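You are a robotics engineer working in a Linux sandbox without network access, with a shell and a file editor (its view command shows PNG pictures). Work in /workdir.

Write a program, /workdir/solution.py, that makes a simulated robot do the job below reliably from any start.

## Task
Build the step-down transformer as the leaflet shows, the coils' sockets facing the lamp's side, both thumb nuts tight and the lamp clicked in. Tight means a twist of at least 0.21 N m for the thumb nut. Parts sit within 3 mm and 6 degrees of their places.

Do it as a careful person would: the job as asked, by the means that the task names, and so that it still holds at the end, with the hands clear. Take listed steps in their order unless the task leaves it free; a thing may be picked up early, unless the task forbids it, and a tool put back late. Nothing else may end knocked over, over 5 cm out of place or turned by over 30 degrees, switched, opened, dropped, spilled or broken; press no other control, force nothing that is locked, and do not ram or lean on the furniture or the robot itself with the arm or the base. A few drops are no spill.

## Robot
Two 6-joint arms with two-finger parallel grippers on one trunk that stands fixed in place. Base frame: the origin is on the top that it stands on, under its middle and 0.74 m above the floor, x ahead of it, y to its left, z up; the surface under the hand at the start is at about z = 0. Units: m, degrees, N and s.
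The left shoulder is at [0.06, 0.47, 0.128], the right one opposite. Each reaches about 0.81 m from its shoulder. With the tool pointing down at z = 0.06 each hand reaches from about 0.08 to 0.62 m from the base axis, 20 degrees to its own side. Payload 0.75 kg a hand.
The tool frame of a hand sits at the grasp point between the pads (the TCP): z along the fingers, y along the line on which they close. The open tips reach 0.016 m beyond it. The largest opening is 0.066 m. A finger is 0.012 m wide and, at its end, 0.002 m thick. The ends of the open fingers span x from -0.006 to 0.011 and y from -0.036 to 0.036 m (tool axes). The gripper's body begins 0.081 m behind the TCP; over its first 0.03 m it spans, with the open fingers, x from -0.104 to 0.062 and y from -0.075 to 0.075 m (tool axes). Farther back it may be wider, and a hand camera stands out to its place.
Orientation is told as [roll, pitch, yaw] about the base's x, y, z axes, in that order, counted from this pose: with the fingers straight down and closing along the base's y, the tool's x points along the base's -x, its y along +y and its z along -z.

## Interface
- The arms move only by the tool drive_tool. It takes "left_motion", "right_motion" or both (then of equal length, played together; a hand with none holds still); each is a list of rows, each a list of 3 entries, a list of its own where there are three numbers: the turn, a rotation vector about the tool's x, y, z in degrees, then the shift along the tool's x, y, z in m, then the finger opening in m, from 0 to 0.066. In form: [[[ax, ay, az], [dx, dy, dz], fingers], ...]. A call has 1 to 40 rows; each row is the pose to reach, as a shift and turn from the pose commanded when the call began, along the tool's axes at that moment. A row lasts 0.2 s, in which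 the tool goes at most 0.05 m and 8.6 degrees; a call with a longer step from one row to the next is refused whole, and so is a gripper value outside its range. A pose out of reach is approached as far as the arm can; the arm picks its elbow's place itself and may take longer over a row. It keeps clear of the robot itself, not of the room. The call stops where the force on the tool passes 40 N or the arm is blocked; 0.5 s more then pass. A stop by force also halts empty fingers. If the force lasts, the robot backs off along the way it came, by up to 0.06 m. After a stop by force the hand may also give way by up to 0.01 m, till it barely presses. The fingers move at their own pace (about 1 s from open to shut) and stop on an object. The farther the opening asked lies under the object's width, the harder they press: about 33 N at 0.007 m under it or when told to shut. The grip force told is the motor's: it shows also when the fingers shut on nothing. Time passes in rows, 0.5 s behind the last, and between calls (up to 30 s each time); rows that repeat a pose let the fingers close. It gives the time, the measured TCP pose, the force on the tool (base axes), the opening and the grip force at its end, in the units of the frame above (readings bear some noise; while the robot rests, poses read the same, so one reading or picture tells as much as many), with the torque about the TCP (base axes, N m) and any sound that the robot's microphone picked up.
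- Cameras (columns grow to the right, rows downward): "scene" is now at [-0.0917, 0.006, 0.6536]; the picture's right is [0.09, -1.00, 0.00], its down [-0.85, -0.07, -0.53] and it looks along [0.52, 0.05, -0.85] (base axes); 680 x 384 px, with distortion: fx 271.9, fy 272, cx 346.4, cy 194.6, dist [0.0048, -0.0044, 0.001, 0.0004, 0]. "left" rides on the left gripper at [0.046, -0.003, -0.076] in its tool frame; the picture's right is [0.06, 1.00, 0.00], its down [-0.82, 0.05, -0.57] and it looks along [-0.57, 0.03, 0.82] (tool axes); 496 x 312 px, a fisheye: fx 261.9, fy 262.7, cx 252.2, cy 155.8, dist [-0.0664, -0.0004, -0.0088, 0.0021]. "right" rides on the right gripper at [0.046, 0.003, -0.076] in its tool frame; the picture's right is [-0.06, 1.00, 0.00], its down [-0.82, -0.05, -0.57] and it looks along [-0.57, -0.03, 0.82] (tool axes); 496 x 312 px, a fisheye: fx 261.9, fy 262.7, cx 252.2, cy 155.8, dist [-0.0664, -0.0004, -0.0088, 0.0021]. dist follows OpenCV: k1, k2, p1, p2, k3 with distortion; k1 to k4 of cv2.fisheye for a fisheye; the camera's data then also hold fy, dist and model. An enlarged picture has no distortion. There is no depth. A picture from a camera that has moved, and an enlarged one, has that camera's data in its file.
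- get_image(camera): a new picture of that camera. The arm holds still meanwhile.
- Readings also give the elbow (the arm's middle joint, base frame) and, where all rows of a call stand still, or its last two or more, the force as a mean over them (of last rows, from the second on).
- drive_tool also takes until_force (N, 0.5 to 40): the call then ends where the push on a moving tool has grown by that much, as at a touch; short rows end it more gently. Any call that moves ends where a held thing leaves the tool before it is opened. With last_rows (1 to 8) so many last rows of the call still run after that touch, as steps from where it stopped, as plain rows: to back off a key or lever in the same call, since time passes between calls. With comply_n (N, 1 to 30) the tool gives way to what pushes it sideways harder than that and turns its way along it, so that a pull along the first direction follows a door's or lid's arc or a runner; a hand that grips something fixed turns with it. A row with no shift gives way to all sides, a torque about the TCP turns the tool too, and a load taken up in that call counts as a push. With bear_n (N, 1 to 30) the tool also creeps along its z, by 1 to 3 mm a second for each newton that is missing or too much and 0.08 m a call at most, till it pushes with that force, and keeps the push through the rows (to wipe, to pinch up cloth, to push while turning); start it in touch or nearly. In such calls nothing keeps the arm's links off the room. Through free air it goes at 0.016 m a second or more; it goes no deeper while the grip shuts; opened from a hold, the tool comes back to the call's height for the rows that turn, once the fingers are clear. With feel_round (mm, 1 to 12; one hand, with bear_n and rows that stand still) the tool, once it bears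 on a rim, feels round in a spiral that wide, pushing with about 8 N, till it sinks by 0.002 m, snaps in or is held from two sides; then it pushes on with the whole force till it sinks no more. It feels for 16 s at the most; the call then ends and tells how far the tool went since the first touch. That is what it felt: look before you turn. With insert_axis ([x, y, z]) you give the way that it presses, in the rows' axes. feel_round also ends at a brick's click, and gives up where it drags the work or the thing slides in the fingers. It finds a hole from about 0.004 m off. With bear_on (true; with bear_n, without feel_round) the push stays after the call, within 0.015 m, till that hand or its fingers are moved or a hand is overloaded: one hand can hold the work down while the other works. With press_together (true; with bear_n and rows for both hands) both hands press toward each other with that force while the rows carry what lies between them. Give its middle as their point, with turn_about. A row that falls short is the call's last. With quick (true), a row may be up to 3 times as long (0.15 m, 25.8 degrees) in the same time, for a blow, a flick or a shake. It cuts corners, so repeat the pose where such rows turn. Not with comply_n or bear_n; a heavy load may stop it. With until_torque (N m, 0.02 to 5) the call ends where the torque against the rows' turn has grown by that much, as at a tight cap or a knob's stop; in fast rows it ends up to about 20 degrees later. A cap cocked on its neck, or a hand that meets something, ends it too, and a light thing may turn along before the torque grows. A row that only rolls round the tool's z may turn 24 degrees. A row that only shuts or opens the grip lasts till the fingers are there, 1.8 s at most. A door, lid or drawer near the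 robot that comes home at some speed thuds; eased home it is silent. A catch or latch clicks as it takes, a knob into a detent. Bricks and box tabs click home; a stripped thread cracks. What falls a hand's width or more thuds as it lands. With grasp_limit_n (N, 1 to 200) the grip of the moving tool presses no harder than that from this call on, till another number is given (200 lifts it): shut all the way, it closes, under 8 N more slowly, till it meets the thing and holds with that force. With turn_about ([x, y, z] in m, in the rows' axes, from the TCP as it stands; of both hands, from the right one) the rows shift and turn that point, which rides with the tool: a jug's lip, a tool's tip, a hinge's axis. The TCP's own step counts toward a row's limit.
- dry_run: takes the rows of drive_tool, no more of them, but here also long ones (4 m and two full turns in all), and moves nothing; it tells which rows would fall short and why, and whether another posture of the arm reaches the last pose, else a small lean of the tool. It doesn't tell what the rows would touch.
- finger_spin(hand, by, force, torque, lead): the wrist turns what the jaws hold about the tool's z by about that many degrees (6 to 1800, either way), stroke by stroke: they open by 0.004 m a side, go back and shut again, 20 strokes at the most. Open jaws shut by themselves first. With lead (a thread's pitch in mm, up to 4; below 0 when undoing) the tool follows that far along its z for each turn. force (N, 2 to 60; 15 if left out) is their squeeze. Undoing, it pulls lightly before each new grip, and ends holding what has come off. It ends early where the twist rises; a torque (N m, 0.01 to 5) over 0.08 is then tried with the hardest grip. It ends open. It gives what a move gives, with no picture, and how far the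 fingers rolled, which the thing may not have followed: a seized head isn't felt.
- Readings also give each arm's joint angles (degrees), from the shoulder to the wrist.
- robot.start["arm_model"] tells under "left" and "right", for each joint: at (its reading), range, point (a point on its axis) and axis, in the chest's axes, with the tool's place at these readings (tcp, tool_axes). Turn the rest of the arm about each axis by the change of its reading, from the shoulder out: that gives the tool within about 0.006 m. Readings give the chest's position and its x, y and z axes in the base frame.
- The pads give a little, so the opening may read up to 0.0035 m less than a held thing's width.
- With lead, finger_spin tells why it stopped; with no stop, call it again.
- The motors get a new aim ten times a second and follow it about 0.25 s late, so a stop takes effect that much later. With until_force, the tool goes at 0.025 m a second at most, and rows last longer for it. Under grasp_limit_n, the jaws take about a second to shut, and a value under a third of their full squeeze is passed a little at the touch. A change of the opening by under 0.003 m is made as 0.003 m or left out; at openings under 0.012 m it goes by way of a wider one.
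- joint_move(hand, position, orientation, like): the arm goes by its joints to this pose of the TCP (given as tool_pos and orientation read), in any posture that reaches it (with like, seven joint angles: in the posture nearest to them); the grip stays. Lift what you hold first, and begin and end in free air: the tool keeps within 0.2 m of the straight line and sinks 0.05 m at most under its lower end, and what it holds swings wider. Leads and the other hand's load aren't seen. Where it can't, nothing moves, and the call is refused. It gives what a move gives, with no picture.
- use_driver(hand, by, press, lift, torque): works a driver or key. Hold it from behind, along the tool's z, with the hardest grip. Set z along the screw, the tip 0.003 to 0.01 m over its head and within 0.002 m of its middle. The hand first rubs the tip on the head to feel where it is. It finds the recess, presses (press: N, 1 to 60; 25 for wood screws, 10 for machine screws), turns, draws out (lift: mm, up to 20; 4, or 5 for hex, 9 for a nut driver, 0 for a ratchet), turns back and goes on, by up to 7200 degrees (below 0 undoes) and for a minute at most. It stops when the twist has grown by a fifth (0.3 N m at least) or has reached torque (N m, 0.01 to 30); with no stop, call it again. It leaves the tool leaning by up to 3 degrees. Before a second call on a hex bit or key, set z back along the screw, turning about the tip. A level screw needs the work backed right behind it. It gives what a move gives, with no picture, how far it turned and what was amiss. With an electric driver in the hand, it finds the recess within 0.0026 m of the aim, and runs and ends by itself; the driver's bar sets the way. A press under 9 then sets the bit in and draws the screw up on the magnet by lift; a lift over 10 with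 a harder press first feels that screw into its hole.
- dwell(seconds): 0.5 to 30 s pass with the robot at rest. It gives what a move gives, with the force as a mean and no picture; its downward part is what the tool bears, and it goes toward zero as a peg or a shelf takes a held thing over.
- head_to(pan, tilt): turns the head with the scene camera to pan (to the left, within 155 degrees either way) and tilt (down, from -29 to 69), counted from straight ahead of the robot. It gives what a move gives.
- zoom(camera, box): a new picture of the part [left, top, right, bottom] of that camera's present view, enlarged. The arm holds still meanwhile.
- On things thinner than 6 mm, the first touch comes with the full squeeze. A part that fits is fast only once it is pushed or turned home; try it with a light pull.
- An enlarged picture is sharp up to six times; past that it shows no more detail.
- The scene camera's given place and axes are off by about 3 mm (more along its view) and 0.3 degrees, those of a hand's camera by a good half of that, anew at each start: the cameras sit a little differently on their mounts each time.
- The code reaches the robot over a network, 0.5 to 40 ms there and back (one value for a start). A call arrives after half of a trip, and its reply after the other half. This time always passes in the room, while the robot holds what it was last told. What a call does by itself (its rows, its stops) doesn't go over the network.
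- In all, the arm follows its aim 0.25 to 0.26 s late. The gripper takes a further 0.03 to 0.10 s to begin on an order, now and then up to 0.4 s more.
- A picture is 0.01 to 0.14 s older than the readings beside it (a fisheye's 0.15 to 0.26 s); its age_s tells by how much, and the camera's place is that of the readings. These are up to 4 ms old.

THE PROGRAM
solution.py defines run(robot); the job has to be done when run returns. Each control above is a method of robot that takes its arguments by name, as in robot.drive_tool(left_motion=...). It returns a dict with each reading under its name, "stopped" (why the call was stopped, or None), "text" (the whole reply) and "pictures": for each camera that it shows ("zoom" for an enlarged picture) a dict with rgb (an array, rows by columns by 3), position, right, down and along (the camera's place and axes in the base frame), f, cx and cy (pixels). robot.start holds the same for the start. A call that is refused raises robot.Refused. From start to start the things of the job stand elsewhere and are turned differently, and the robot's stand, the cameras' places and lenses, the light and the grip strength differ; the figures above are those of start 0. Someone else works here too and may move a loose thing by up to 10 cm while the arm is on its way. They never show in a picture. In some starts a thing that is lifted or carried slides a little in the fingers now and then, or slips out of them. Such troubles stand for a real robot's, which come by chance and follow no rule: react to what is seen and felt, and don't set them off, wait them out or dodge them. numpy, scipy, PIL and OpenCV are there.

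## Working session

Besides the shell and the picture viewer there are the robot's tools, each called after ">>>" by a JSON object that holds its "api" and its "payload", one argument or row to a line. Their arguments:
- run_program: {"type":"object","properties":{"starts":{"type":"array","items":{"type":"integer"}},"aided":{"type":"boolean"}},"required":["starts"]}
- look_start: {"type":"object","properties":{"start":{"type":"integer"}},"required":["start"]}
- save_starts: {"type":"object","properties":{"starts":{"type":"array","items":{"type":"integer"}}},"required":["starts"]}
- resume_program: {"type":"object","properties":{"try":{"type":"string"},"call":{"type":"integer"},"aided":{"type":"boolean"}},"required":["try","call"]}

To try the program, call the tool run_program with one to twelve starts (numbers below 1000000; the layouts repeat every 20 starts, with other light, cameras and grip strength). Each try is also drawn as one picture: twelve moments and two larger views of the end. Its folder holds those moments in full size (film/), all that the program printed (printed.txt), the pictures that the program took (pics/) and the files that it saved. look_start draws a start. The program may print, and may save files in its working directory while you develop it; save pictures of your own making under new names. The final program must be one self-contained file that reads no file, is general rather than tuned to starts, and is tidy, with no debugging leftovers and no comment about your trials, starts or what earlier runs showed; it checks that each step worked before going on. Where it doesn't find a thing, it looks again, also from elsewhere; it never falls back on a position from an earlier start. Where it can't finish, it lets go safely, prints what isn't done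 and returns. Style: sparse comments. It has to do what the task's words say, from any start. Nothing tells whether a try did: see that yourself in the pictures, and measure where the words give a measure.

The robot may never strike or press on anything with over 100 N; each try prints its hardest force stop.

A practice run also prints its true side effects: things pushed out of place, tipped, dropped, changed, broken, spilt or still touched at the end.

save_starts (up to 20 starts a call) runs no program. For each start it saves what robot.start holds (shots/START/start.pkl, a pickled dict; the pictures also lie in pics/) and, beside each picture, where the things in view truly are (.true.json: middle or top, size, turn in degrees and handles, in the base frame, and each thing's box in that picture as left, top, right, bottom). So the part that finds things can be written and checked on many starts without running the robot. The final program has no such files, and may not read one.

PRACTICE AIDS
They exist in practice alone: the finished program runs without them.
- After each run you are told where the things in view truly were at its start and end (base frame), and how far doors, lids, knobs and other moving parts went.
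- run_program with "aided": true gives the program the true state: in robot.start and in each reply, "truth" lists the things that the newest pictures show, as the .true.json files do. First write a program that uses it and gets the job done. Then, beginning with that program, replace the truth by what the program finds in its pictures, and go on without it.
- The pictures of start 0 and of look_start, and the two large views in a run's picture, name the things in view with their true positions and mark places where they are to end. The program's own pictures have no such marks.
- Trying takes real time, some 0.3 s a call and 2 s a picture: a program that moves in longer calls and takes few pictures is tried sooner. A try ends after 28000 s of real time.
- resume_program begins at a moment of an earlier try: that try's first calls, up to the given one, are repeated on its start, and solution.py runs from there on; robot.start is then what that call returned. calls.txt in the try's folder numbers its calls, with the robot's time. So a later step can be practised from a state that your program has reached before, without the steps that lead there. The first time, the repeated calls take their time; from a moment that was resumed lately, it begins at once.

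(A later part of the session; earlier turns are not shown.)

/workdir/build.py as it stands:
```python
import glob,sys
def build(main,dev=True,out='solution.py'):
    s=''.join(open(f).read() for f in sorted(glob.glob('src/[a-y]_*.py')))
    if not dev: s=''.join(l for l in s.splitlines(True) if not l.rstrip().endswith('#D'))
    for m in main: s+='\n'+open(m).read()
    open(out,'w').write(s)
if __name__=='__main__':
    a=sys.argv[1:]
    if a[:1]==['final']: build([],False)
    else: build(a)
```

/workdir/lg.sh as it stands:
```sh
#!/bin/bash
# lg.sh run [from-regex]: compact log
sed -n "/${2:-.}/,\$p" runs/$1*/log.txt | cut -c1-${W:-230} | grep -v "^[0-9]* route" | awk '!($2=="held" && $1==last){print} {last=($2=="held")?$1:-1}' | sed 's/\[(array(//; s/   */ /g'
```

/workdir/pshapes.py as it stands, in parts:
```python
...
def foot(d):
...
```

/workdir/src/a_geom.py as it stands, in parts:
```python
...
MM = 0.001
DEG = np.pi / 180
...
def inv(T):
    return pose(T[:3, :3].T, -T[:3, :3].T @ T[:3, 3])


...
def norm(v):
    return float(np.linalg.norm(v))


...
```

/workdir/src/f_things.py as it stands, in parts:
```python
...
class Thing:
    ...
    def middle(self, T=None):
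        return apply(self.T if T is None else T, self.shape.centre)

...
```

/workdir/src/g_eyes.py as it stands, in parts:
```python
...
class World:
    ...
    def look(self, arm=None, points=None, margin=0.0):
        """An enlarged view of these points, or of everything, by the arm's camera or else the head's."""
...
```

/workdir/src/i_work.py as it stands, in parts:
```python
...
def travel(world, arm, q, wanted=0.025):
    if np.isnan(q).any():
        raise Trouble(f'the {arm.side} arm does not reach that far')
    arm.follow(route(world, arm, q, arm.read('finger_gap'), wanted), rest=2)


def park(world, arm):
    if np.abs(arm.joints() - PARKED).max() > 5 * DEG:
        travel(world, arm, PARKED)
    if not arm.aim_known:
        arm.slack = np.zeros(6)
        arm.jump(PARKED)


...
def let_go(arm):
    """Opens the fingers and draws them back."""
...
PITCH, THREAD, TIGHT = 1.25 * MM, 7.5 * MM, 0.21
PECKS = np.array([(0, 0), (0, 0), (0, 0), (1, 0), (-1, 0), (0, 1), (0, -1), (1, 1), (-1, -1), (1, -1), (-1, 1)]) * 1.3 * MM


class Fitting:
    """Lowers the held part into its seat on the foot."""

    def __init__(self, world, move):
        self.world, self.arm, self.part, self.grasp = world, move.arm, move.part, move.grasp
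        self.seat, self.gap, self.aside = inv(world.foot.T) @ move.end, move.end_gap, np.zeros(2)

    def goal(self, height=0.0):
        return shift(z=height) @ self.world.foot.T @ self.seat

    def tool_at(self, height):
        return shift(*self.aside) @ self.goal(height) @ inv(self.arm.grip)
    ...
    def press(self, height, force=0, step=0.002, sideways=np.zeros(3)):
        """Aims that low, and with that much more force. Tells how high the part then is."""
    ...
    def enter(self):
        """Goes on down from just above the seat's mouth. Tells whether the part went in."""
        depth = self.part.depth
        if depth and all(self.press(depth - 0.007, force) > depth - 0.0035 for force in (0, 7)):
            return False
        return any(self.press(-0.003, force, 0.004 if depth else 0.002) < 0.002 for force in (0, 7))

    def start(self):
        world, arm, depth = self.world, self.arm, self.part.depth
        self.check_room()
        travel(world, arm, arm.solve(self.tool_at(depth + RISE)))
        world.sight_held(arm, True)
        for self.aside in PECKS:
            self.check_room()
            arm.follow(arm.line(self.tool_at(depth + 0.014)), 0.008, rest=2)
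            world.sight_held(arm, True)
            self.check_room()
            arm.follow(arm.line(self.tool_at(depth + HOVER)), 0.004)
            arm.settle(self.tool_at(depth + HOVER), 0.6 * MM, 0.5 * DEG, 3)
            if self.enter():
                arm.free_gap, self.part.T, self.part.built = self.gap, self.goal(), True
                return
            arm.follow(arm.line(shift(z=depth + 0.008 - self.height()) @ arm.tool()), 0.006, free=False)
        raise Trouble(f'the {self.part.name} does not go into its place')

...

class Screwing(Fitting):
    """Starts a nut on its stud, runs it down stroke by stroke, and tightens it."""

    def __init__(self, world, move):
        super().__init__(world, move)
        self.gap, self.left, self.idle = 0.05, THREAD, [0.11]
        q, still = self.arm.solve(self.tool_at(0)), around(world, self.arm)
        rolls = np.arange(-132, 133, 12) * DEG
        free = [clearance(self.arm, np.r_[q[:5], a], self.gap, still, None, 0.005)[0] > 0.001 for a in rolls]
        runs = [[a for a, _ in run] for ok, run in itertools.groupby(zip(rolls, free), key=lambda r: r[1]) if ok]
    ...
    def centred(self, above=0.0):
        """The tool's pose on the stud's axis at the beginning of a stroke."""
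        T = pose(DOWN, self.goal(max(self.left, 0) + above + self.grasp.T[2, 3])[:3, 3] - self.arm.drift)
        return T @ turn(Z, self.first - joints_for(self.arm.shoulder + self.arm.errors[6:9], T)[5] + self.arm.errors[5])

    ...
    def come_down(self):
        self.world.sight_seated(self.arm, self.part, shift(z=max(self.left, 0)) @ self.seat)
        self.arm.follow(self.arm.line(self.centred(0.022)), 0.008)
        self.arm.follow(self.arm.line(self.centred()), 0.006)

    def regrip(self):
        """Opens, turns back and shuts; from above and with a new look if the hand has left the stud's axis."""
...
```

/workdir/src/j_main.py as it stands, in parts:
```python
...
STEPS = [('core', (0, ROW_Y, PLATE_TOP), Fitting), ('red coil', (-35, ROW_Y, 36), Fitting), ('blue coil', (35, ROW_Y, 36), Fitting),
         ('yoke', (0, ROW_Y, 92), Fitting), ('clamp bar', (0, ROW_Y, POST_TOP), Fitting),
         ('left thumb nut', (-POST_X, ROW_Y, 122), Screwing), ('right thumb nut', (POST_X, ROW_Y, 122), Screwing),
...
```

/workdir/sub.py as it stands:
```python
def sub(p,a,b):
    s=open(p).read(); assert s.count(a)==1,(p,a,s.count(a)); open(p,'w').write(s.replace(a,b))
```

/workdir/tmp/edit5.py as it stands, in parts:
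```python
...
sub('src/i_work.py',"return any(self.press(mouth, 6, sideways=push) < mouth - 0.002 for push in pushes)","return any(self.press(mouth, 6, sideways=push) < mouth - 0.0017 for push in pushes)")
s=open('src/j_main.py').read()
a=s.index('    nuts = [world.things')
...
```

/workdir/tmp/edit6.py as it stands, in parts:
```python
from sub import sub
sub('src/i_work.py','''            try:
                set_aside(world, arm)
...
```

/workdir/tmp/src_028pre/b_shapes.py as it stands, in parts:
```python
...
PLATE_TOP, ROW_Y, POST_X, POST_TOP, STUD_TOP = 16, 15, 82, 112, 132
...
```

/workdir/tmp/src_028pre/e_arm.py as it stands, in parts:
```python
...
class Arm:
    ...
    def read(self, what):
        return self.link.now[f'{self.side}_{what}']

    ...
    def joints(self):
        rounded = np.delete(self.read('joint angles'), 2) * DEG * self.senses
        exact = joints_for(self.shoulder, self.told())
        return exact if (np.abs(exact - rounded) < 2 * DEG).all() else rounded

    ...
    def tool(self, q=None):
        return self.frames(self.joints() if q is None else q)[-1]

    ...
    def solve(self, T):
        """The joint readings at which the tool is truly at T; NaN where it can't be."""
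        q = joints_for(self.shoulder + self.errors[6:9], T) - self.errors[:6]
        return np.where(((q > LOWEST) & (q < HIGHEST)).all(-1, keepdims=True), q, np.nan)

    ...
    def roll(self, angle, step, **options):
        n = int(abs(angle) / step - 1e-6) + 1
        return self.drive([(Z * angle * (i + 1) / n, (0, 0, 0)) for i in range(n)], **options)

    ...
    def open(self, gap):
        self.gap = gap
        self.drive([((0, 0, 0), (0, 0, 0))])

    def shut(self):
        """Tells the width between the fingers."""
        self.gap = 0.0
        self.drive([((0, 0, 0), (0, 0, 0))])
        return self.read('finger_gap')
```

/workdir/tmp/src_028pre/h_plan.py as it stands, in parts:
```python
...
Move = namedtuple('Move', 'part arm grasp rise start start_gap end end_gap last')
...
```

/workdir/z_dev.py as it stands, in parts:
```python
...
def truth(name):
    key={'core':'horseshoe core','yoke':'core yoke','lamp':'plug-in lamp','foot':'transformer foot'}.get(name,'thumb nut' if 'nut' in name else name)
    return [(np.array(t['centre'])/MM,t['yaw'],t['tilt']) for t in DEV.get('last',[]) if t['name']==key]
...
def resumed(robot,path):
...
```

>>> {"api": "run_program", "payload": {
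  "starts": [32,33,34,35,36,37,38,39,42,43,44,45],
  "aided": true
}}

```text
start 32: the program ran to its end; ended at 667 s after 425 calls; force stops 0; side effects: none; picture: runs/029_start32/film.png
truly, at the start (base frame, m): horseshoe core middle [0.278, 0.245, 0.038], turned 60.0 degrees; red coil middle [0.41, 0.149, 0.025], turned 116.0 degrees; blue coil middle [0.195, -0.092, 0.025], turned -30.0 degrees; core yoke middle [0.296, -0.236, 0.01], turned -23.0 degrees; clamp bar middle [0.149, 0.15, 0.005], turned 80.0 degrees; thumb nut middle [0.434, -0.232, 0.009], turned -18.0 degrees; thumb nut middle [0.377, -0.234, 0.009], turned -87.0 degrees; plug-in lamp middle [0.244, 0.078, 0.014], turned -132.0 degrees; green coil middle [0.42, 0.25, 0.025], turned -82.0 degrees; transformer foot middle [0.345, -0.05, 0.066], turned -90.0 degrees; leaflet middle [0.606, -0.063, 0.133], turned -87.0 degrees
truly, at the end (base frame, m): horseshoe core middle [0.36, -0.05, 0.054], turned 90.0 degrees; red coil middle [0.361, -0.015, 0.061], turned -90.0 degrees; blue coil middle [0.361, -0.085, 0.061], turned -90.0 degrees; core yoke middle [0.361, -0.05, 0.102], turned 90.0 degrees; clamp bar middle [0.361, -0.051, 0.117], turned 90.0 degrees; thumb nut middle [0.36, 0.032, 0.131], turned -163.0 degrees; thumb nut middle [0.36, -0.132, 0.131], turned 32.0 degrees; plug-in lamp middle [0.308, -0.11, 0.038], turned -179.0 degrees; green coil middle [0.42, 0.25, 0.025], turned -82.0 degrees
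The transformer is built.

start 33: the program ran to its end; ended at 624 s after 416 calls; force stops 0; side effects: none; picture: runs/029_start33/film.png
truly, at the start (base frame, m): horseshoe core middle [0.301, 0.26, 0.038], turned -43.0 degrees; red coil middle [0.415, -0.069, 0.025], turned 114.0 degrees; blue coil middle [0.438, -0.227, 0.025], turned -125.0 degrees; core yoke middle [0.256, -0.135, 0.01], turned 41.0 degrees; clamp bar middle [0.171, 0.281, 0.005], turned 57.0 degrees; thumb nut middle [0.083, -0.027, 0.009], turned 143.0 degrees; thumb nut middle [0.24, -0.345, 0.009], turned -77.0 degrees; plug-in lamp middle [0.168, 0.139, 0.014], turned -147.0 degrees; transformer foot middle [0.295, 0.05, 0.066], turned -90.0 degrees; green coil middle [0.37, 0.35, 0.025], turned -82.0 degrees; leaflet middle [0.576, 0.064, 0.133], turned -91.0 degrees
truly, at the end (base frame, m): horseshoe core middle [0.31, 0.05, 0.054], turned -90.0 degrees; red coil middle [0.31, 0.085, 0.061], turned -90.0 degrees; blue coil middle [0.311, 0.015, 0.061], turned -90.0 degrees; core yoke middle [0.31, 0.051, 0.102], turned 91.0 degrees; clamp bar middle [0.309, 0.051, 0.117], turned 90.0 degrees; thumb nut middle [0.31, 0.132, 0.131], turned -149.0 degrees; thumb nut middle [0.31, -0.032, 0.131], turned 55.0 degrees; plug-in lamp middle [0.258, -0.01, 0.038], turned -170.0 degrees; green coil middle [0.37, 0.35, 0.025], turned -82.0 degrees
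The transformer is built.

start 34: the program ran to its end; ended at 669 s after 437 calls; force stops 0; side effects: none; picture: runs/029_start34/film.png
truly, at the start (base frame, m): horseshoe core middle [0.22, -0.01, 0.038], turned -52.0 degrees; red coil middle [0.355, 0.13, 0.025], turned 24.0 degrees; blue coil middle [0.473, -0.158, 0.025], turned 96.0 degrees; core yoke middle [0.412, -0.326, 0.01], turned 138.0 degrees; clamp bar middle [0.233, 0.259, 0.005], turned 114.0 degrees; thumb nut middle [0.263, -0.241, 0.009], turned -175.0 degrees; thumb nut middle [0.494, -0.374, 0.009], turned -66.0 degrees; plug-in lamp middle [0.209, -0.132, 0.014], turned 139.0 degrees; transformer foot middle [0.345, -0.05, 0.066], turned -90.0 degrees; green coil middle [0.42, 0.25, 0.025], turned -82.0 degrees; leaflet middle [0.616, -0.013, 0.133], turned -90.0 degrees
truly, at the end (base frame, m): horseshoe core middle [0.36, -0.05, 0.054], turned 90.0 degrees; red coil middle [0.36, -0.015, 0.061], turned -90.0 degrees; blue coil middle [0.361, -0.085, 0.061], turned -90.0 degrees; core yoke middle [0.36, -0.051, 0.102], turned -90.0 degrees; clamp bar middle [0.36, -0.051, 0.117], turned -90.0 degrees; thumb nut middle [0.36, 0.032, 0.131], turned 138.0 degrees; thumb nut middle [0.36, -0.132, 0.131], turned -143.0 degrees; plug-in lamp middle [0.308, -0.11, 0.038], turned -176.0 degrees; green coil middle [0.42, 0.25, 0.025], turned -82.0 degrees
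The transformer is built.

start 35: the program ran to its end; ended at 736 s after 471 calls; force stops 0; side effects: none; picture: runs/029_start35/film.png
truly, at the start (base frame, m): horseshoe core middle [0.407, 0.087, 0.038], turned 91.0 degrees; red coil middle [0.369, 0.225, 0.025], turned 97.0 degrees; blue coil middle [0.355, -0.251, 0.025], turned -119.0 degrees; core yoke middle [0.262, -0.325, 0.01], turned 90.0 degrees; clamp bar middle [0.209, 0.272, 0.005], turned -137.0 degrees; thumb nut middle [0.274, -0.215, 0.009], turned 16.0 degrees; thumb nut middle [0.161, -0.117, 0.009], turned 170.0 degrees; plug-in lamp middle [0.146, 0.027, 0.014], turned 5.0 degrees; green coil middle [0.37, 0.3, 0.025], turned -82.0 degrees; leaflet middle [0.572, 0.053, 0.133], turned -92.0 degrees; transformer foot middle [0.295, 0.0, 0.066], turned -90.0 degrees
truly, at the end (base frame, m): horseshoe core middle [0.31, 0.0, 0.054], turned -90.0 degrees; red coil middle [0.311, 0.035, 0.061], turned -90.0 degrees; blue coil middle [0.311, -0.035, 0.061], turned -90.0 degrees; core yoke middle [0.311, 0.0, 0.102], turned -90.0 degrees; clamp bar middle [0.31, -0.001, 0.117], turned -90.0 degrees; thumb nut middle [0.31, -0.082, 0.131], turned 143.0 degrees; thumb nut middle [0.31, 0.082, 0.131], turned 81.0 degrees; plug-in lamp middle [0.258, -0.06, 0.038], turned 173.0 degrees; green coil middle [0.37, 0.3, 0.025], turned -82.0 degrees
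The transformer is built.

start 36: the program ran to its end; ended at 695 s after 442 calls; force stops 0; side effects: none; picture: runs/029_start36/film.png
truly, at the start (base frame, m): horseshoe core middle [0.294, 0.31, 0.038], turned -166.0 degrees; red coil middle [0.424, 0.249, 0.025], turned -104.0 degrees; blue coil middle [0.392, -0.16, 0.025], turned 120.0 degrees; core yoke middle [0.091, 0.071, 0.01], turned -85.0 degrees; clamp bar middle [0.087, 0.292, 0.005], turned -157.0 degrees; thumb nut middle [0.311, -0.122, 0.009], turned 120.0 degrees; thumb nut middle [0.326, -0.328, 0.009], turned 168.0 degrees; plug-in lamp middle [0.161, 0.039, 0.014], turned 101.0 degrees; transformer foot middle [0.295, 0.1, 0.066], turned -90.0 degrees; leaflet middle [0.577, 0.108, 0.133], turned -91.0 degrees; green coil middle [0.37, 0.4, 0.025], turned -82.0 degrees
truly, at the end (base frame, m): horseshoe core middle [0.31, 0.1, 0.054], turned 90.0 degrees; red coil middle [0.31, 0.135, 0.061], turned -90.0 degrees; blue coil middle [0.31, 0.065, 0.061], turned -90.0 degrees; core yoke middle [0.31, 0.098, 0.102], turned 90.0 degrees; clamp bar middle [0.31, 0.099, 0.117], turned 90.0 degrees; thumb nut middle [0.31, 0.182, 0.131], turned 50.0 degrees; thumb nut middle [0.31, 0.018, 0.131], turned -43.0 degrees; plug-in lamp middle [0.258, 0.04, 0.038], turned -150.0 degrees; green coil middle [0.37, 0.4, 0.025], turned -82.0 degrees
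The transformer is built.

start 37: the program ran to its end; ended at 732 s after 493 calls; force stops 0; side effects: none; picture: runs/029_start37/film.png
truly, at the start (base frame, m): horseshoe core middle [0.09, 0.073, 0.038], turned 169.0 degrees; red coil middle [0.439, 0.121, 0.025], turned 159.0 degrees; blue coil middle [0.132, -0.182, 0.025], turned -172.0 degrees; core yoke middle [0.167, -0.336, 0.01], turned 17.0 degrees; clamp bar middle [0.258, 0.285, 0.005], turned 140.0 degrees; thumb nut middle [0.367, -0.23, 0.009], turned -107.0 degrees; thumb nut middle [0.371, -0.294, 0.009], turned 161.0 degrees; plug-in lamp middle [0.314, -0.332, 0.014], turned -109.0 degrees; transformer foot middle [0.345, -0.05, 0.066], turned -90.0 degrees; green coil middle [0.42, 0.25, 0.025], turned -82.0 degrees; leaflet middle [0.62, -0.024, 0.133], turned -93.0 degrees
truly, at the end (base frame, m): horseshoe core middle [0.36, -0.05, 0.054], turned 90.0 degrees; red coil middle [0.36, -0.015, 0.061], turned -90.0 degrees; blue coil middle [0.36, -0.085, 0.061], turned -90.0 degrees; core yoke middle [0.36, -0.05, 0.102], turned 91.0 degrees; clamp bar middle [0.361, -0.051, 0.117], turned -90.0 degrees; thumb nut middle [0.36, 0.032, 0.131], turned -82.0 degrees; thumb nut middle [0.36, -0.132, 0.131], turned -117.0 degrees; plug-in lamp middle [0.308, -0.11, 0.038], turned -180.0 degrees; green coil middle [0.42, 0.25, 0.025], turned -82.0 degrees
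The transformer is built.

start 38: the program ran to its end; ended at 678 s after 430 calls; force stops 0; side effects: none; picture: runs/029_start38/film.png
truly, at the start (base frame, m): horseshoe core middle [0.105, 0.062, 0.038], turned -83.0 degrees; red coil middle [0.449, 0.202, 0.025], turned -94.0 degrees; blue coil middle [0.185, -0.1, 0.025], turned 71.0 degrees; core yoke middle [0.387, -0.132, 0.01], turned 114.0 degrees; clamp bar middle [0.224, 0.282, 0.005], turned -38.0 degrees; thumb nut middle [0.283, -0.362, 0.009], turned -165.0 degrees; thumb nut middle [0.487, -0.235, 0.009], turned 115.0 degrees; plug-in lamp middle [0.18, 0.092, 0.014], turned -145.0 degrees; transformer foot middle [0.345, 0.05, 0.066], turned -90.0 degrees; green coil middle [0.42, 0.35, 0.025], turned -82.0 degrees; leaflet middle [0.614, 0.063, 0.133], turned -91.0 degrees
truly, at the end (base frame, m): horseshoe core middle [0.359, 0.05, 0.054], turned -90.0 degrees; red coil middle [0.359, 0.086, 0.061], turned -90.0 degrees; blue coil middle [0.359, 0.015, 0.061], turned -90.0 degrees; core yoke middle [0.36, 0.05, 0.102], turned 90.0 degrees; clamp bar middle [0.359, 0.05, 0.117], turned 90.0 degrees; thumb nut middle [0.36, -0.032, 0.131], turned -23.0 degrees; thumb nut middle [0.36, 0.132, 0.131], turned -29.0 degrees; plug-in lamp middle [0.308, -0.01, 0.038], turned 180.0 degrees; green coil middle [0.42, 0.35, 0.025], turned -82.0 degrees
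The transformer is built.

start 39: the program ran to its end; ended at 683 s after 420 calls; force stops 0; side effects: none; picture: runs/029_start39/film.png
truly, at the start (base frame, m): horseshoe core middle [0.459, 0.089, 0.038], turned 55.0 degrees; red coil middle [0.363, 0.228, 0.025], turned 34.0 degrees; blue coil middle [0.149, -0.117, 0.025], turned -175.0 degrees; core yoke middle [0.479, -0.258, 0.01], turned -61.0 degrees; clamp bar middle [0.242, 0.286, 0.005], turned -92.0 degrees; thumb nut middle [0.403, -0.277, 0.009], turned 165.0 degrees; thumb nut middle [0.311, -0.159, 0.009], turned -19.0 degrees; plug-in lamp middle [0.22, -0.046, 0.014], turned -116.0 degrees; transformer foot middle [0.345, 0.05, 0.066], turned -90.0 degrees; green coil middle [0.42, 0.35, 0.025], turned -82.0 degrees; leaflet middle [0.611, 0.077, 0.133], turned -90.0 degrees
truly, at the end (base frame, m): horseshoe core middle [0.36, 0.05, 0.054], turned -90.0 degrees; red coil middle [0.36, 0.085, 0.061], turned -90.0 degrees; blue coil middle [0.36, 0.015, 0.061], turned -90.0 degrees; core yoke middle [0.36, 0.051, 0.102], turned 90.0 degrees; clamp bar middle [0.359, 0.049, 0.117], turned 90.0 degrees; thumb nut middle [0.36, -0.032, 0.131], turned 100.0 degrees; thumb nut middle [0.36, 0.132, 0.131], turned -103.0 degrees; plug-in lamp middle [0.308, -0.01, 0.038], turned -171.0 degrees; green coil middle [0.42, 0.35, 0.025], turned -82.0 degrees
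The transformer is built.

start 42: the program ran to its end; ended at 630 s after 406 calls; force stops 0; side effects: none; picture: runs/029_start42/film.png
truly, at the start (base frame, m): horseshoe core middle [0.197, 0.008, 0.038], turned 30.0 degrees; red coil middle [0.473, 0.052, 0.025], turned -28.0 degrees; blue coil middle [0.178, -0.174, 0.025], turned 16.0 degrees; core yoke middle [0.609, -0.289, 0.01], turned 125.0 degrees; clamp bar middle [0.298, 0.25, 0.005], turned 97.0 degrees; thumb nut middle [0.282, -0.199, 0.009], turned -47.0 degrees; thumb nut middle [0.094, -0.195, 0.009], turned 146.0 degrees; plug-in lamp middle [0.197, -0.088, 0.014], turned 94.0 degrees; transformer foot middle [0.345, -0.05, 0.066], turned -90.0 degrees; green coil middle [0.42, 0.25, 0.025], turned -82.0 degrees; leaflet middle [0.633, 0.0, 0.133], turned -89.0 degrees
truly, at the end (base frame, m): horseshoe core middle [0.36, -0.05, 0.054], turned -90.0 degrees; red coil middle [0.36, -0.015, 0.061], turned -90.0 degrees; blue coil middle [0.36, -0.085, 0.061], turned -90.0 degrees; core yoke middle [0.359, -0.049, 0.102], turned -90.0 degrees; clamp bar middle [0.359, -0.049, 0.117], turned 90.0 degrees; thumb nut middle [0.36, -0.132, 0.131], turned 22.0 degrees; thumb nut middle [0.36, 0.032, 0.131], turned -10.0 degrees; plug-in lamp middle [0.308, -0.11, 0.038], turned -179.0 degrees; green coil middle [0.42, 0.25, 0.025], turned -82.0 degrees
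The transformer is built.

start 43: the program ran to its end; ended at 696 s after 459 calls; force stops 0; side effects: none; picture: runs/029_start43/film.png
truly, at the start (base frame, m): horseshoe core middle [0.319, 0.232, 0.038], turned -174.0 degrees; red coil middle [0.123, 0.332, 0.025], turned -158.0 degrees; blue coil middle [0.231, -0.153, 0.025], turned 152.0 degrees; core yoke middle [0.451, 0.139, 0.01], turned 117.0 degrees; clamp bar middle [0.11, 0.155, 0.005], turned 45.0 degrees; thumb nut middle [0.376, -0.171, 0.009], turned 48.0 degrees; thumb nut middle [0.371, -0.302, 0.009], turned 10.0 degrees; plug-in lamp middle [0.402, -0.11, 0.014], turned -39.0 degrees; transformer foot middle [0.345, 0.05, 0.066], turned -90.0 degrees; leaflet middle [0.615, 0.116, 0.133], turned -90.0 degrees; green coil middle [0.42, 0.35, 0.025], turned -82.0 degrees
truly, at the end (base frame, m): horseshoe core middle [0.36, 0.05, 0.054], turned 90.0 degrees; red coil middle [0.36, 0.085, 0.061], turned -90.0 degrees; blue coil middle [0.36, 0.015, 0.061], turned -90.0 degrees; core yoke middle [0.361, 0.049, 0.102], turned -90.0 degrees; clamp bar middle [0.359, 0.049, 0.117], turned -90.0 degrees; thumb nut middle [0.36, 0.132, 0.131], turned -45.0 degrees; thumb nut middle [0.36, -0.032, 0.131], turned 149.0 degrees; plug-in lamp middle [0.308, -0.01, 0.038], turned -174.0 degrees; green coil middle [0.42, 0.35, 0.025], turned -82.0 degrees
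The transformer is built.

start 44: the program ran to its end; ended at 708 s after 461 calls; force stops 0; side effects: none; picture: runs/029_start44/film.png
truly, at the start (base frame, m): horseshoe core middle [0.397, 0.157, 0.038], turned 69.0 degrees; red coil middle [0.485, -0.017, 0.025], turned 77.0 degrees; blue coil middle [0.342, -0.275, 0.025], turned -130.0 degrees; core yoke middle [0.261, -0.409, 0.01], turned 89.0 degrees; clamp bar middle [0.243, 0.189, 0.005], turned 41.0 degrees; thumb nut middle [0.396, -0.435, 0.009], turned 136.0 degrees; thumb nut middle [0.199, -0.29, 0.009], turned 28.0 degrees; plug-in lamp middle [0.262, -0.205, 0.014], turned 166.0 degrees; transformer foot middle [0.345, -0.05, 0.066], turned -90.0 degrees; green coil middle [0.42, 0.25, 0.025], turned -82.0 degrees; leaflet middle [0.629, -0.091, 0.133], turned -91.0 degrees
truly, at the end (base frame, m): horseshoe core middle [0.36, -0.05, 0.054], turned -90.0 degrees; red coil middle [0.361, -0.015, 0.061], turned -90.0 degrees; blue coil middle [0.361, -0.085, 0.061], turned -90.0 degrees; core yoke middle [0.36, -0.049, 0.102], turned -90.0 degrees; clamp bar middle [0.361, -0.051, 0.117], turned -90.0 degrees; thumb nut middle [0.36, -0.132, 0.131], turned 77.0 degrees; thumb nut middle [0.36, 0.032, 0.131], turned -130.0 degrees; plug-in lamp middle [0.308, -0.11, 0.038], turned -178.0 degrees; green coil middle [0.42, 0.25, 0.025], turned -82.0 degrees
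The transformer is built.

start 45: the program ran to its end; ended at 654 s after 434 calls; force stops 0; side effects: none; picture: runs/029_start45/film.png
truly, at the start (base frame, m): horseshoe core middle [0.333, 0.218, 0.038], turned 27.0 degrees; red coil middle [0.422, -0.038, 0.025], turned -49.0 degrees; blue coil middle [0.116, -0.211, 0.025], turned -48.0 degrees; core yoke middle [0.334, -0.277, 0.01], turned 165.0 degrees; clamp bar middle [0.025, 0.181, 0.005], turned 35.0 degrees; thumb nut middle [0.438, -0.201, 0.009], turned -112.0 degrees; thumb nut middle [0.315, -0.2, 0.009], turned 138.0 degrees; plug-in lamp middle [0.184, -0.037, 0.014], turned -136.0 degrees; transformer foot middle [0.295, 0.0, 0.066], turned -90.0 degrees; green coil middle [0.37, 0.3, 0.025], turned -82.0 degrees; leaflet middle [0.579, 0.013, 0.133], turned -90.0 degrees
truly, at the end (base frame, m): horseshoe core middle [0.31, 0.0, 0.054], turned -90.0 degrees; red coil middle [0.31, 0.035, 0.061], turned -90.0 degrees; blue coil middle [0.31, -0.035, 0.061], turned -90.0 degrees; core yoke middle [0.31, 0.0, 0.102], turned -90.0 degrees; clamp bar middle [0.309, 0.001, 0.117], turned 90.0 degrees; thumb nut middle [0.31, -0.082, 0.131], turned -9.0 degrees; thumb nut middle [0.31, 0.082, 0.131], turned 13.0 degrees; plug-in lamp middle [0.258, -0.06, 0.038], turned -172.0 degrees; green coil middle [0.37, 0.3, 0.025], turned -82.0 degrees
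The transformer is built.
```

```bash
cd /workdir && for d in runs/029*; do echo "$d: $(grep -E "^[0-9]+ turn|RESULT .* nut" $d/log.txt | awk '$2=="RESULT"{printf "%s || ", s; s=""} $2=="turn" && $6>0.05{s=s sprintf(" %s(%s)",$6,$4)}' | cut -c1-260)"; done; ./lg.sh 029_start36 "CHECKPOINT yoke" | head -32
```

```text
runs/029_start32:  0.47(-0.29) ||  0.24(-0.04) 0.39(-0.06) || 
runs/029_start33:  0.07(3.83) 0.07(-0.04) 0.31(-0.13) 0.12(-0.15) 0.40(-0.17) ||  0.22(-0.04) 0.34(-0.06) || 
runs/029_start34:  0.15(-0.04) 0.31(-0.06) 0.29(-0.08) 0.20(-0.10) 0.38(-0.13) ||  0.28(-0.04) 0.27(-0.06) 0.24(-0.08) 0.37(-0.10) || 
runs/029_start35:  0.06(2.00) 0.25(-0.04) 0.41(-0.06) ||  0.17(-0.04) 0.31(-0.06) 0.36(-0.08) || 
runs/029_start36:  0.47(-0.09) ||  0.06(-0.04) 0.45(-0.13) || 
runs/029_start37:  0.15(-0.04) 0.29(-0.06) 0.42(-0.08) ||  0.23(-0.21) 0.28(-0.23) 0.42(-0.25) || 
runs/029_start38:  0.25(-0.04) 0.38(-0.06) ||  0.06(0.12) 0.24(-0.04) 0.33(-0.06) || 
runs/029_start39:  0.28(-0.04) 0.27(-0.06) 0.36(-0.08) ||  0.14(-0.04) 0.29(-0.06) 0.40(-0.08) || 
runs/029_start42:  0.26(-0.13) 0.37(-0.15) ||  0.15(-0.12) 0.28(-0.15) 0.39(-0.17) || 
runs/029_start43:  0.06(0.12) 0.26(-0.04) 0.40(-0.06) ||  0.28(-0.04) 0.34(-0.06) || 
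runs/029_start44:  0.08(-0.29) 0.20(-0.31) 0.34(-0.33) ||  0.08(-0.04) 0.49(-0.13) || 
runs/029_start45:  0.10(-0.01) 0.22(-0.03) 0.35(-0.05) ||  0.31(-0.04) 0.44(-0.06) || 
148 CHECKPOINT yoke t=208 real=254
151 check foot (0.86 853.08) [0.1 0.1 0] ()
153 confirm yoke 0.77 [0 0 0 0 0 0] (([91 71 10] -85.00 0))
154 confirm left thumb nut 0.87 [0 0 0 0 0 0] (([311 -122 9] 120.00 0) ([326 -328 9] 168.00 0))
154 legs ((l 0 [91.3 73.5 0] [0 0 1] 0.00) (l 0 [310.1 102.1 92] [0 0 1] 0.06))
154 PLAN yoke True 0.06 left g0 at[ 0. 0. 20.] y[ 0. -1. 0.] z[ 0. 0. -1.] | gap42 p[91.3 73.5 -0. ] q[-87 19 106 2 54 -1] | gap42 p[310.1 102.1 92. ] q[ -57 20 86 2 73 -145]
158 part yoke 0.77 [0.5 -1.9 -0.4 -0.2 0 -0.6] (([91 71 10] -85.00 0))
159 settle [0.8 1.5 -4.5 -0.3 0 -0.2]
160 settle [-0.4 0 0.4 -0.3 0.1 0.1]
161 closed 19.50 33.20 [0.1 -0.2 -1.6 0.1 0 0]
163 held yoke [94.6 118.2 0 0 0 0 0 0] grip [0.9 0.6 -0.4 0 -1.5 0.4] arm [0 0 0 0 0 0] foot [0 0 0] (([92 71 28] -85.00 0))
163 CHECKPOINT picked yoke t=227 real=273
163 suits [5 93.8 5 99.8 5 105.8 5 123.8]
167 held yoke [83.9 113.1 82.8 276.9 80.5 88.8 88 417.5] grip [0.2 -0.1 -1.3 1.1 1.6 0] arm [0.2 0.6 -0.1 -0.2 0 0] foot [0.1 -0.3 -0.1] (([311 100 120] 91.00 2))
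167 suits [5 92.2 5 98.5 5 104.5 5 122.2]
170 held yoke [89.6 113.1 84.6 281.9 85.6 88.5 86.5 434.1] grip [0.5 0.2 -0.1 0.6 -0.2 0] arm [0.1 -0.1 -0.2 -0.1 0 0] foot [0 0 0] (([310 101 114] 90.00 1))
170 suits [5 92 5 98.4 5 104.4 5 122]
171 settle [0.4 0.9 -0.3 0 0.1 0.3]
172 settle [0.1 -1 -0.2 -0.3 -0.2 0.1]
173 settle [0.1 -0.6 -0.2 -0.2 -0.1 0.1]
174 settle [0.8 0.3 -0.3 0 -0.2 0.1]
175 press -3.00 0 [0 0 0] [0.6 -1.9 0.1 -0.3 0 -0.1] (2.00 -3.10 8.20)
179 held yoke [77.9 192.1 85.5 373.2 86.8 129.1 88.8 511.2] grip [1.4 0.4 -0.3 0.9 0.1 -0.1] arm [0 -0.2 -0.2 0 -0.1 0] foot [-0.1 0 0] (([310 98 102] 90.00 0))
179 RESULT yoke 0.81 [1.9 0.4 0.1 1 -0.2 0.1] (([310 98 102] 90.00 0)) (([295 100 66] -90.00 0))
179 CHECKPOINT clamp bar t=246 real=300
181 check foot (0.87 853.08) [0 0.3 0.1] ()
183 confirm clamp bar 0.69 [-0.1 -0.1 0 0 0 0] (([87 292 5] -157.00 0))
184 confirm left thumb nut 0.87 [0 0 0 0 0 0] (([311 -122 9] 120.00 0) ([326 -328 9] 168.00 0))
184 legs ((l 1 [86.9 294.3 0] [0 0 1] 0.17) (l 1 [310.1 102.1 112] [0 0 1] 0.14))
184 PLAN clamp bar True 0.31 left g1 at[ 3.7 0. 18.8] y[ 0. -1. 0.] z[-0.3 0. -1. ] | gap46 p[ 86.9 294.3 -0. ] q[ -99 -11 149 19 50 -132] | gap46 p[310.1 102.1 112. ] q[-53 11 96 -8 60 43]
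187 part clamp bar 0.85 [-0.3 0.2 -0.1 -0.1 0.2 0] (([87 292 5] -157.00 0))
188 settle [0.3 0.3 -5.6 0.2 0.2 -0.1]
```

```bash
cd /workdir && cat > tmp/edit8.py <<'EOF'
from sub import sub
sub('src/i_work.py','''        depth = self.part.depth
        if depth and all(self.press(depth - 0.007, force) > depth - 0.0035 for force in (0, 7)):
            return False
        return any(self.press(-0.003, force, 0.004 if depth else 0.002) < 0.002 for force in (0, 7))
''','''        depth = self.part.depth
        if all(self.press(depth - 0.007, force) > depth - 0.0035 for force in (0, 7)):
            return False
        return any(self.press(-0.003, force, 0.004) < 0.002 for force in (0, 7))
''')
sub('src/i_work.py','''class Screwing(Fitting):
''','''class Laying(Fitting):
    """Lays a part where nothing guides it."""

    def enter(self):
        """Tells whether it came down close enough to the middle of its seat."""
        self.aside = np.zeros(2)
        down = any(self.press(-0.003, force) < 0.002 for force in (0, 7))
        return down and norm((self.arm.tool() @ self.arm.grip - self.goal())[:2, 3]) < 0.0014


class Screwing(Fitting):
''')
sub('src/i_work.py','''        for self.aside in PECKS:
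''','''        for self.aside in self.pecks:
''')
sub('src/i_work.py','''        self.aside = np.zeros(2)
        down = any''','''        down = any''')
sub('src/i_work.py','''    """Lays a part where nothing guides it."""

''','''    """Lays a part where nothing guides it."""

    pecks = np.zeros((6, 2))

''')
sub('src/i_work.py','''PECKS = np.array([(0, 0), (0, 0), (0, 0), (1, 0), (-1, 0), (0, 1), (0, -1), (1, 1), (-1, -1), (1, -1), (-1, 1)]) * 1.3 * MM
''','')
sub('src/i_work.py','''    """Lowers the held part into its seat on the foot."""

''','''    """Lowers the held part into its seat on the foot, a little to one side if it does not go in."""

    pecks = np.array([(0, 0), (0, 0), (0, 0), (1, 0), (-1, 0), (0, 1), (0, -1), (1, 1), (-1, -1), (1, -1), (-1, 1)]) * 1.3 * MM

''')
sub('src/j_main.py',"('yoke', (0, ROW_Y, 92), Fitting)","('yoke', (0, ROW_Y, 92), Laying)")
EOF
./py tmp/edit8.py; for d in runs/026* runs/029*; do sed -n '/CHECKPOINT picked yoke/,/RESULT yoke/p' $d/log.txt | grep -E "press|RESULT" | cut -c1-110 | tr '\n' ' ' | sed 's/\[0 0 0\]//g' | cut -c1-200; echo; done; ls runs/029_start33/state_*; tail -2 runs/029_start33/calls.txt
```

```text
190 press -3.00 0  [0.9 -0.9 0.3 -0.4 -0.3 -0.1] (0.50 -0.20 4.70) 194 RESULT yoke 0.88 [-0.2 1.2 0.2 1.2 0.2 0.2] (([261 50 102] 90.00 0)) (([245 50 66] -90.00 0)) 


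167 press -3.00 0  [0.4 -0.4 -0.1 0 -0.1 -0.1] (2.40 2.30 8.40) 171 RESULT yoke 0.83 [-0.5 0.4 -0.8 1 -0.1 0.1] (([360 -50 102] -90.00 0)) (([345 -50 66] -90.00 0)) 

171 press -3.00 0  [0.5 1 0.9 0.4 -0.2 0] (1.40 2.30 1.90) 175 RESULT yoke 0.90 [0.1 0.4 0.7 1.5 -0.6 0] (([311 51 102] 90.00 0)) (([295 50 66] -90.00 0)) 

179 press -3.00 0  [0.9 0.8 0.3 0.2 -0.2 0] (3.10 4.80 3.30) 183 RESULT yoke 0.88 [-1.9 0.5 0.1 1.8 -0.2 0.3] (([360 -49 102] 90.00 0)) (([345 -50 66] -90.00 0)) 

196 press -3.00 0  [0.2 0.1 -1.2 0.1 -0.1 0.1] (0.50 2.60 4.80) 200 RESULT yoke 0.86 [0.1 -0.1 -0.9 1 0 -0.1] (([309 0 102] 90.00 0)) (([295 0 66] -90.00 0)) 

175 press -3.00 0  [1.4 0 -0.2 -0.4 -0.3 -0.1] (-0.10 -0.10 4.60) 179 RESULT yoke 0.77 [-0.5 1.3 -0.3 1.7 0.2 -0.2] (([311 100 102] 90.00 0)) (([295 100 66] -90.00 0)) 

212 press -3.00 0  [0.4 0.3 0 -0.2 -0.2 0] (0.60 0.50 2.80) 216 RESULT yoke 0.82 [-0.8 -0.2 0.6 -0.5 0.5 0] (([360 51 102] -90.00 0)) (([345 50 66] -90.00 0)) 

183 press -3.00 0  [0.8 0 -0.2 0 -0.1 -0.1] (0.80 1.00 8.70) 187 RESULT yoke 0.79 [0.6 -0.3 0.1 -0.3 -0.1 -0.3] (([160 -1 102] -90.00 0)) (([145 0 66] -90.00 0)) 

165 press -3.00 0  [0.4 0 -0.3 -0.3 -0.1 -0.1] (3.20 -6.20 8.40) 169 RESULT yoke 0.78 [-0.1 -0.8 -0.2 -0.5 0.4 0.3] (([310 50 102] -90.00 0)) (([295 50 66] -90.00 0)) 

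174 press -3.00 0  [0.7 0 -0.2 -0.1 -0.2 0.1] (2.60 -5.10 3.70) 178 RESULT yoke 0.78 [0.2 1.1 -1 1.4 0.1 -0.2] (([360 50 102] -90.00 0)) (([345 50 66] -90.00 0)) 

182 press -3.00 0  [1.4 -0.1 -0.5 0.2 -0.2 0] (-3.20 -5.80 -0.10) 186 RESULT yoke 0.82 [0.2 1.1 0 1.3 -0.1 -0.2] (([311 50 102] 90.00 0)) (([295 50 66] -90.00 0)) 

175 press -3.00 0  [0.3 -0.5 0.4 0.1 -0.1 -0.1] (-4.70 -6.80 -1.70) 179 RESULT yoke 0.83 [-0.2 0.6 0.1 1.2 -0.1 -0.1] (([361 -50 102] 90.00 0)) (([345 -50 66] -90.00 0)) 

171 press -3.00 0  [0.2 1.3 2 0.4 -0.4 0.2] (-2.60 -5.30 2.50) 175 RESULT yoke 0.81 [-0.3 0.3 0.4 1.5 0 0.4] (([310 51 102] 91.00 0)) (([295 50 66] -90.00 0)) 

182 press -3.00 0  [0.5 0.2 -0.4 0.3 -0.2 0.1] (-2.80 -3.10 0.50) 186 RESULT yoke 0.83 [0.1 0.7 -0.8 0.9 0 0] (([360 -51 102] -90.00 0)) (([345 -50 66] -90.00 0)) 

222 press -3.00 0  [0.7 0.6 -0.3 0.1 -0.1 0] (1.10 2.60 5.30) 226 RESULT yoke 0.83 [-0.4 0.9 -0.2 1.5 0 -0.1] (([311 0 102] -90.00 0)) (([295 0 66] -90.00 0)) 

175 press -3.00 0  [0.6 -1.9 0.1 -0.3 0 -0.1] (2.00 -3.10 8.20) 179 RESULT yoke 0.81 [1.9 0.4 0.1 1 -0.2 0.1] (([310 98 102] 90.00 0)) (([295 100 66] -90.00 0)) 

180 press -3.00 0  [-0.4 0.5 0.7 0.2 0 0.1] (0.90 2.10 8.70) 184 RESULT yoke 0.81 [0 -0.1 0.2 1.1 -0.2 0.4] (([360 -50 102] 90.00 0)) (([345 -50 66] -90.00 0)) 

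173 press -3.00 0  [1.3 0.4 0.1 0.3 -0.5 0.2] (5.80 7.60 -0.20) 177 RESULT yoke 0.84 [-0.4 0.6 0.2 1 0.2 0.2] (([361 50 102] 90.00 0)) (([345 50 66] -90.00 0)) 

176 press -3.00 0  [0.3 0.8 0.3 0.5 -0.3 -0.1] (8.90 14.50 0.20) 180 RESULT yoke 0.85 [-0.8 0.4 -0.7 1.1 -0.1 -0.1] (([360 51 102] 90.00 0)) (([345 50 66] -90.00 0)) 

167 press -3.00 0  [0.4 0.9 -0.2 0.2 -0.2 -0.1] (-1.00 1.10 6.90) 171 RESULT yoke 0.83 [-0.8 0.2 -0.6 1.4 -0.1 -0.3] (([360 -49 102] -90.00 0)) (([345 -50 66] -90.00 0)) 

202 press -3.00 0  [1 -0.7 0.9 -0.5 -0.2 0] (2.10 -2.90 6.40) 206 RESULT yoke 0.83 [-0.1 1.7 0.2 1 -0.2 0.3] (([362 50 102] -90.00 0)) (([345 50 66] -90.00 0)) 

204 press -3.00 0  [0.5 2 0.4 0.6 -0.2 0] (7.50 9.50 3.30) 208 RESULT yoke 0.90 [-1.4 0.4 -0.3 0.9 0 -0.1] (([360 -49 102] -90.00 0)) (([345 -50 66] -90.00 0)) 

175 press -3.00 0  [0.4 0.6 0 0 -0.1 0] (5.00 9.50 -2.10) 179 RESULT yoke 0.73 [0.7 -0.4 1.3 -0.8 -0.4 -0.3] (([310 0 102] -90.00 0)) (([295 0 66] -90.00 0)) 

runs/029_start33/state_103.pkl
runs/029_start33/state_117.pkl
runs/029_start33/state_132.pkl
runs/029_start33/state_145.pkl
runs/029_start33/state_160.pkl
runs/029_start33/state_175.pkl
runs/029_start33/state_189.pkl
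runs/029_start33/state_203.pkl
runs/029_start33/state_217.pkl
runs/029_start33/state_290.pkl
runs/029_start33/state_303.pkl
runs/029_start33/state_377.pkl
runs/029_start33/state_391.pkl
runs/029_start33/state_416.pkl
runs/029_start33/state_53.pkl
runs/029_start33/state_67.pkl
runs/029_start33/state_84.pkl
415 621.0 s drive_tool
416 624.3 s drive_tool
```

```bash
cd /workdir && cat > e14.py <<'EOF'
def run(robot):
  try:
    w=resumed(robot,'/workdir/runs/029_start33/state_416.pkl')
    for name in ('left thumb nut','right thumb nut'):
        part=w.things[name]; arm=w.arms[part.T[1,3]<w.foot.T[1,3]]
        g=[g for g in part.grasps if g.T[2,2]<-0.999][0]
        end=min((part.T@R for R in part.turns),key=lambda T:abs(np.nan_to_num(arm.solve(T@g.T)[5],nan=9)))
        f=Screwing(w,Move(part,arm,g,0,None,0,end,0.05,True)); f.left=0; arm.grip=inv(g.T)
        travel(w,arm,arm.solve(f.centred(0.028))); arm.open(f.gap); arm.grasp,arm.free_gap=g,f.gap; f.come_down(); f.regrip(); 
        arm.open(f.gap); arm.roll(24*DEG,8*DEG); idle=arm.read('wrist_torque')@-arm.tool()[:3,2]; arm.shut()
        for k in range(9):
            arm.roll(2*DEG,1*DEG); tw=arm.read('wrist_torque')@-arm.tool()[:3,2]; w.look(None,part.middle(),0.03)
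            t=min(truth(name),key=lambda t:norm(t[0]*MM-part.middle()))
            print(name,k,'net twist %.2f'%(tw-idle),'roll %.1f'%(arm.joints()[5]/DEG),'true yaw',t[1])
            if tw-idle>0.5: break
        let_go(arm); park(w,arm)
  except Exception: print(traceback.format_exc())
EOF
python3 build.py z_dev.py e14.py
```

```text
(no output)
```

>>> {"api": "resume_program", "payload": {
  "try": "029_start33",
  "call": 416,
  "aided": true
}}

```text
start 33: the program ran to its end; ended at 624 s after 0 calls; force stops 0; side effects: none; picture: runs/030_start33/film.png
truly, at the start (base frame, m): horseshoe core middle [0.301, 0.26, 0.038], turned -43.0 degrees; red coil middle [0.415, -0.069, 0.025], turned 114.0 degrees; blue coil middle [0.438, -0.227, 0.025], turned -125.0 degrees; core yoke middle [0.256, -0.135, 0.01], turned 41.0 degrees; clamp bar middle [0.171, 0.281, 0.005], turned 57.0 degrees; thumb nut middle [0.083, -0.027, 0.009], turned 143.0 degrees; thumb nut middle [0.24, -0.345, 0.009], turned -77.0 degrees; plug-in lamp middle [0.168, 0.139, 0.014], turned -147.0 degrees; transformer foot middle [0.295, 0.05, 0.066], turned -90.0 degrees; green coil middle [0.37, 0.35, 0.025], turned -82.0 degrees; leaflet middle [0.576, 0.064, 0.133], turned -91.0 degrees
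truly, at the end (base frame, m): horseshoe core middle [0.31, 0.05, 0.054], turned -90.0 degrees; red coil middle [0.31, 0.085, 0.061], turned -90.0 degrees; blue coil middle [0.311, 0.015, 0.061], turned -90.0 degrees; core yoke middle [0.31, 0.051, 0.102], turned 91.0 degrees; clamp bar middle [0.309, 0.051, 0.117], turned 90.0 degrees; thumb nut middle [0.31, 0.132, 0.131], turned -149.0 degrees; thumb nut middle [0.31, -0.032, 0.131], turned 55.0 degrees; plug-in lamp middle [0.258, -0.01, 0.038], turned -170.0 degrees; green coil middle [0.37, 0.35, 0.025], turned -82.0 degrees
Traceback (most recent call last):
  File "solution.py", line 2210, in run
    part=w.things[name]; arm=w.arms[part.T[1,3]<w.foot.T[1,3]]
                             ~~~~~~^^^^^^^^^^^^^^^^^^^^^^^^^^^
TypeError: list indices must be integers or slices, not numpy.bool
```

```bash
cd /workdir && sed -i 's/arm=w.arms\[part.T\[1,3\]<w.foot.T\[1,3\]\]/arm=w.arms[int(part.T[1,3]<w.foot.T[1,3])]/' e14.py && python3 build.py z_dev.py e14.py
```

```text
(no output)
```

>>> {"api": "resume_program", "payload": {
  "try": "029_start33",
  "call": 416,
  "aided": true
}}

```text
start 33: the program ran to its end; ended at 629 s after 3 calls; force stops 0; side effects: none; picture: runs/031_start33/film.png
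truly, at the start (base frame, m): horseshoe core middle [0.301, 0.26, 0.038], turned -43.0 degrees; red coil middle [0.415, -0.069, 0.025], turned 114.0 degrees; blue coil middle [0.438, -0.227, 0.025], turned -125.0 degrees; core yoke middle [0.256, -0.135, 0.01], turned 41.0 degrees; clamp bar middle [0.171, 0.281, 0.005], turned 57.0 degrees; thumb nut middle [0.083, -0.027, 0.009], turned 143.0 degrees; thumb nut middle [0.24, -0.345, 0.009], turned -77.0 degrees; plug-in lamp middle [0.168, 0.139, 0.014], turned -147.0 degrees; transformer foot middle [0.295, 0.05, 0.066], turned -90.0 degrees; green coil middle [0.37, 0.35, 0.025], turned -82.0 degrees; leaflet middle [0.576, 0.064, 0.133], turned -91.0 degrees
truly, at the end (base frame, m): horseshoe core middle [0.31, 0.05, 0.054], turned -90.0 degrees; red coil middle [0.31, 0.085, 0.061], turned -90.0 degrees; blue coil middle [0.311, 0.015, 0.061], turned -90.0 degrees; core yoke middle [0.31, 0.051, 0.102], turned 91.0 degrees; clamp bar middle [0.309, 0.051, 0.117], turned 90.0 degrees; thumb nut middle [0.31, 0.132, 0.131], turned -149.0 degrees; thumb nut middle [0.31, -0.032, 0.131], turned 55.0 degrees; plug-in lamp middle [0.258, -0.01, 0.038], turned -170.0 degrees; transformer foot middle [0.295, 0.05, 0.066], turned -90.0 degrees; green coil middle [0.37, 0.35, 0.025], turned -82.0 degrees; leaflet middle [0.576, 0.064, 0.133], turned -91.0 degrees
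Traceback (most recent call last):
  File "solution.py", line 750, in __call__
    reply = getattr(self.robot, control)(**args)
Refused: NaN is not a number from 0 to 496

During handling of the above exception, another exception occurred:

Traceback (most recent call last):
  File "solution.py", line 2214, in run
    travel(w,arm,arm.solve(f.centred(0.028))); arm.open(f.gap); arm.grasp,arm.free_gap=g,f.gap; f.come_down(); f.regrip();
                                                                                                ~~~~~~~~~~~^^
  File "solution.py", line 1933, in come_down
    self.world.sight_seated(self.arm, self.part, shift(z=max(self.left, 0)) @ self.seat)
    ~~~~~~~~~~~~~~~~~~~~~~~^^^^^^^^^^^^^^^^^^^^^^^^^^^^^^^^^^^^^^^^^^^^^^^^^^^^^^^^^^^^^
  File "solution.py", line 2188, in g
    return f(w,*a,**k)
  File "solution.py", line 1359, in sight_seated
    score, grip, fit = self.gauge(arm, part, guess, True)[1](guess)
                       ~~~~~~~~~~^^^^^^^^^^^^^^^^^^^^^^^^
  File "solution.py", line 1304, in gauge
    views = [self.look(arm, corners, 0.035 if at_foot else 0.015)]
             ~~~~~~~~~^^^^^^^^^^^^^^^^^^^^^^^^^^^^^^^^^^^^^^^^^^^
  File "solution.py", line 1099, in look
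    reply = self.link('zoom', camera=camera, box=np.r_[low, high].astype(float).tolist())
  File "solution.py", line 2166, in _counted
    try: r=_call(self,control,**a)
           ~~~~~^^^^^^^^^^^^^^^^^^
  File "solution.py", line 752, in __call__
    raise Trouble(f'{control} was refused: {refusal}')
<run_path>.Trouble: zoom was refused: NaN is not a number from 0 to 496
```

```bash
cd /workdir && sed -i 's/f=Screwing(w,Move(part,arm,g,0,None,0,end,0.05,True)); f.left=0; arm.grip=inv(g.T)/arm.grip=inv(g.T); f=Screwing(w,Move(part,arm,g,0,None,0,end,0.05,True)); f.left=0/' e14.py && python3 build.py z_dev.py e14.py
```

```text
(no output)
```

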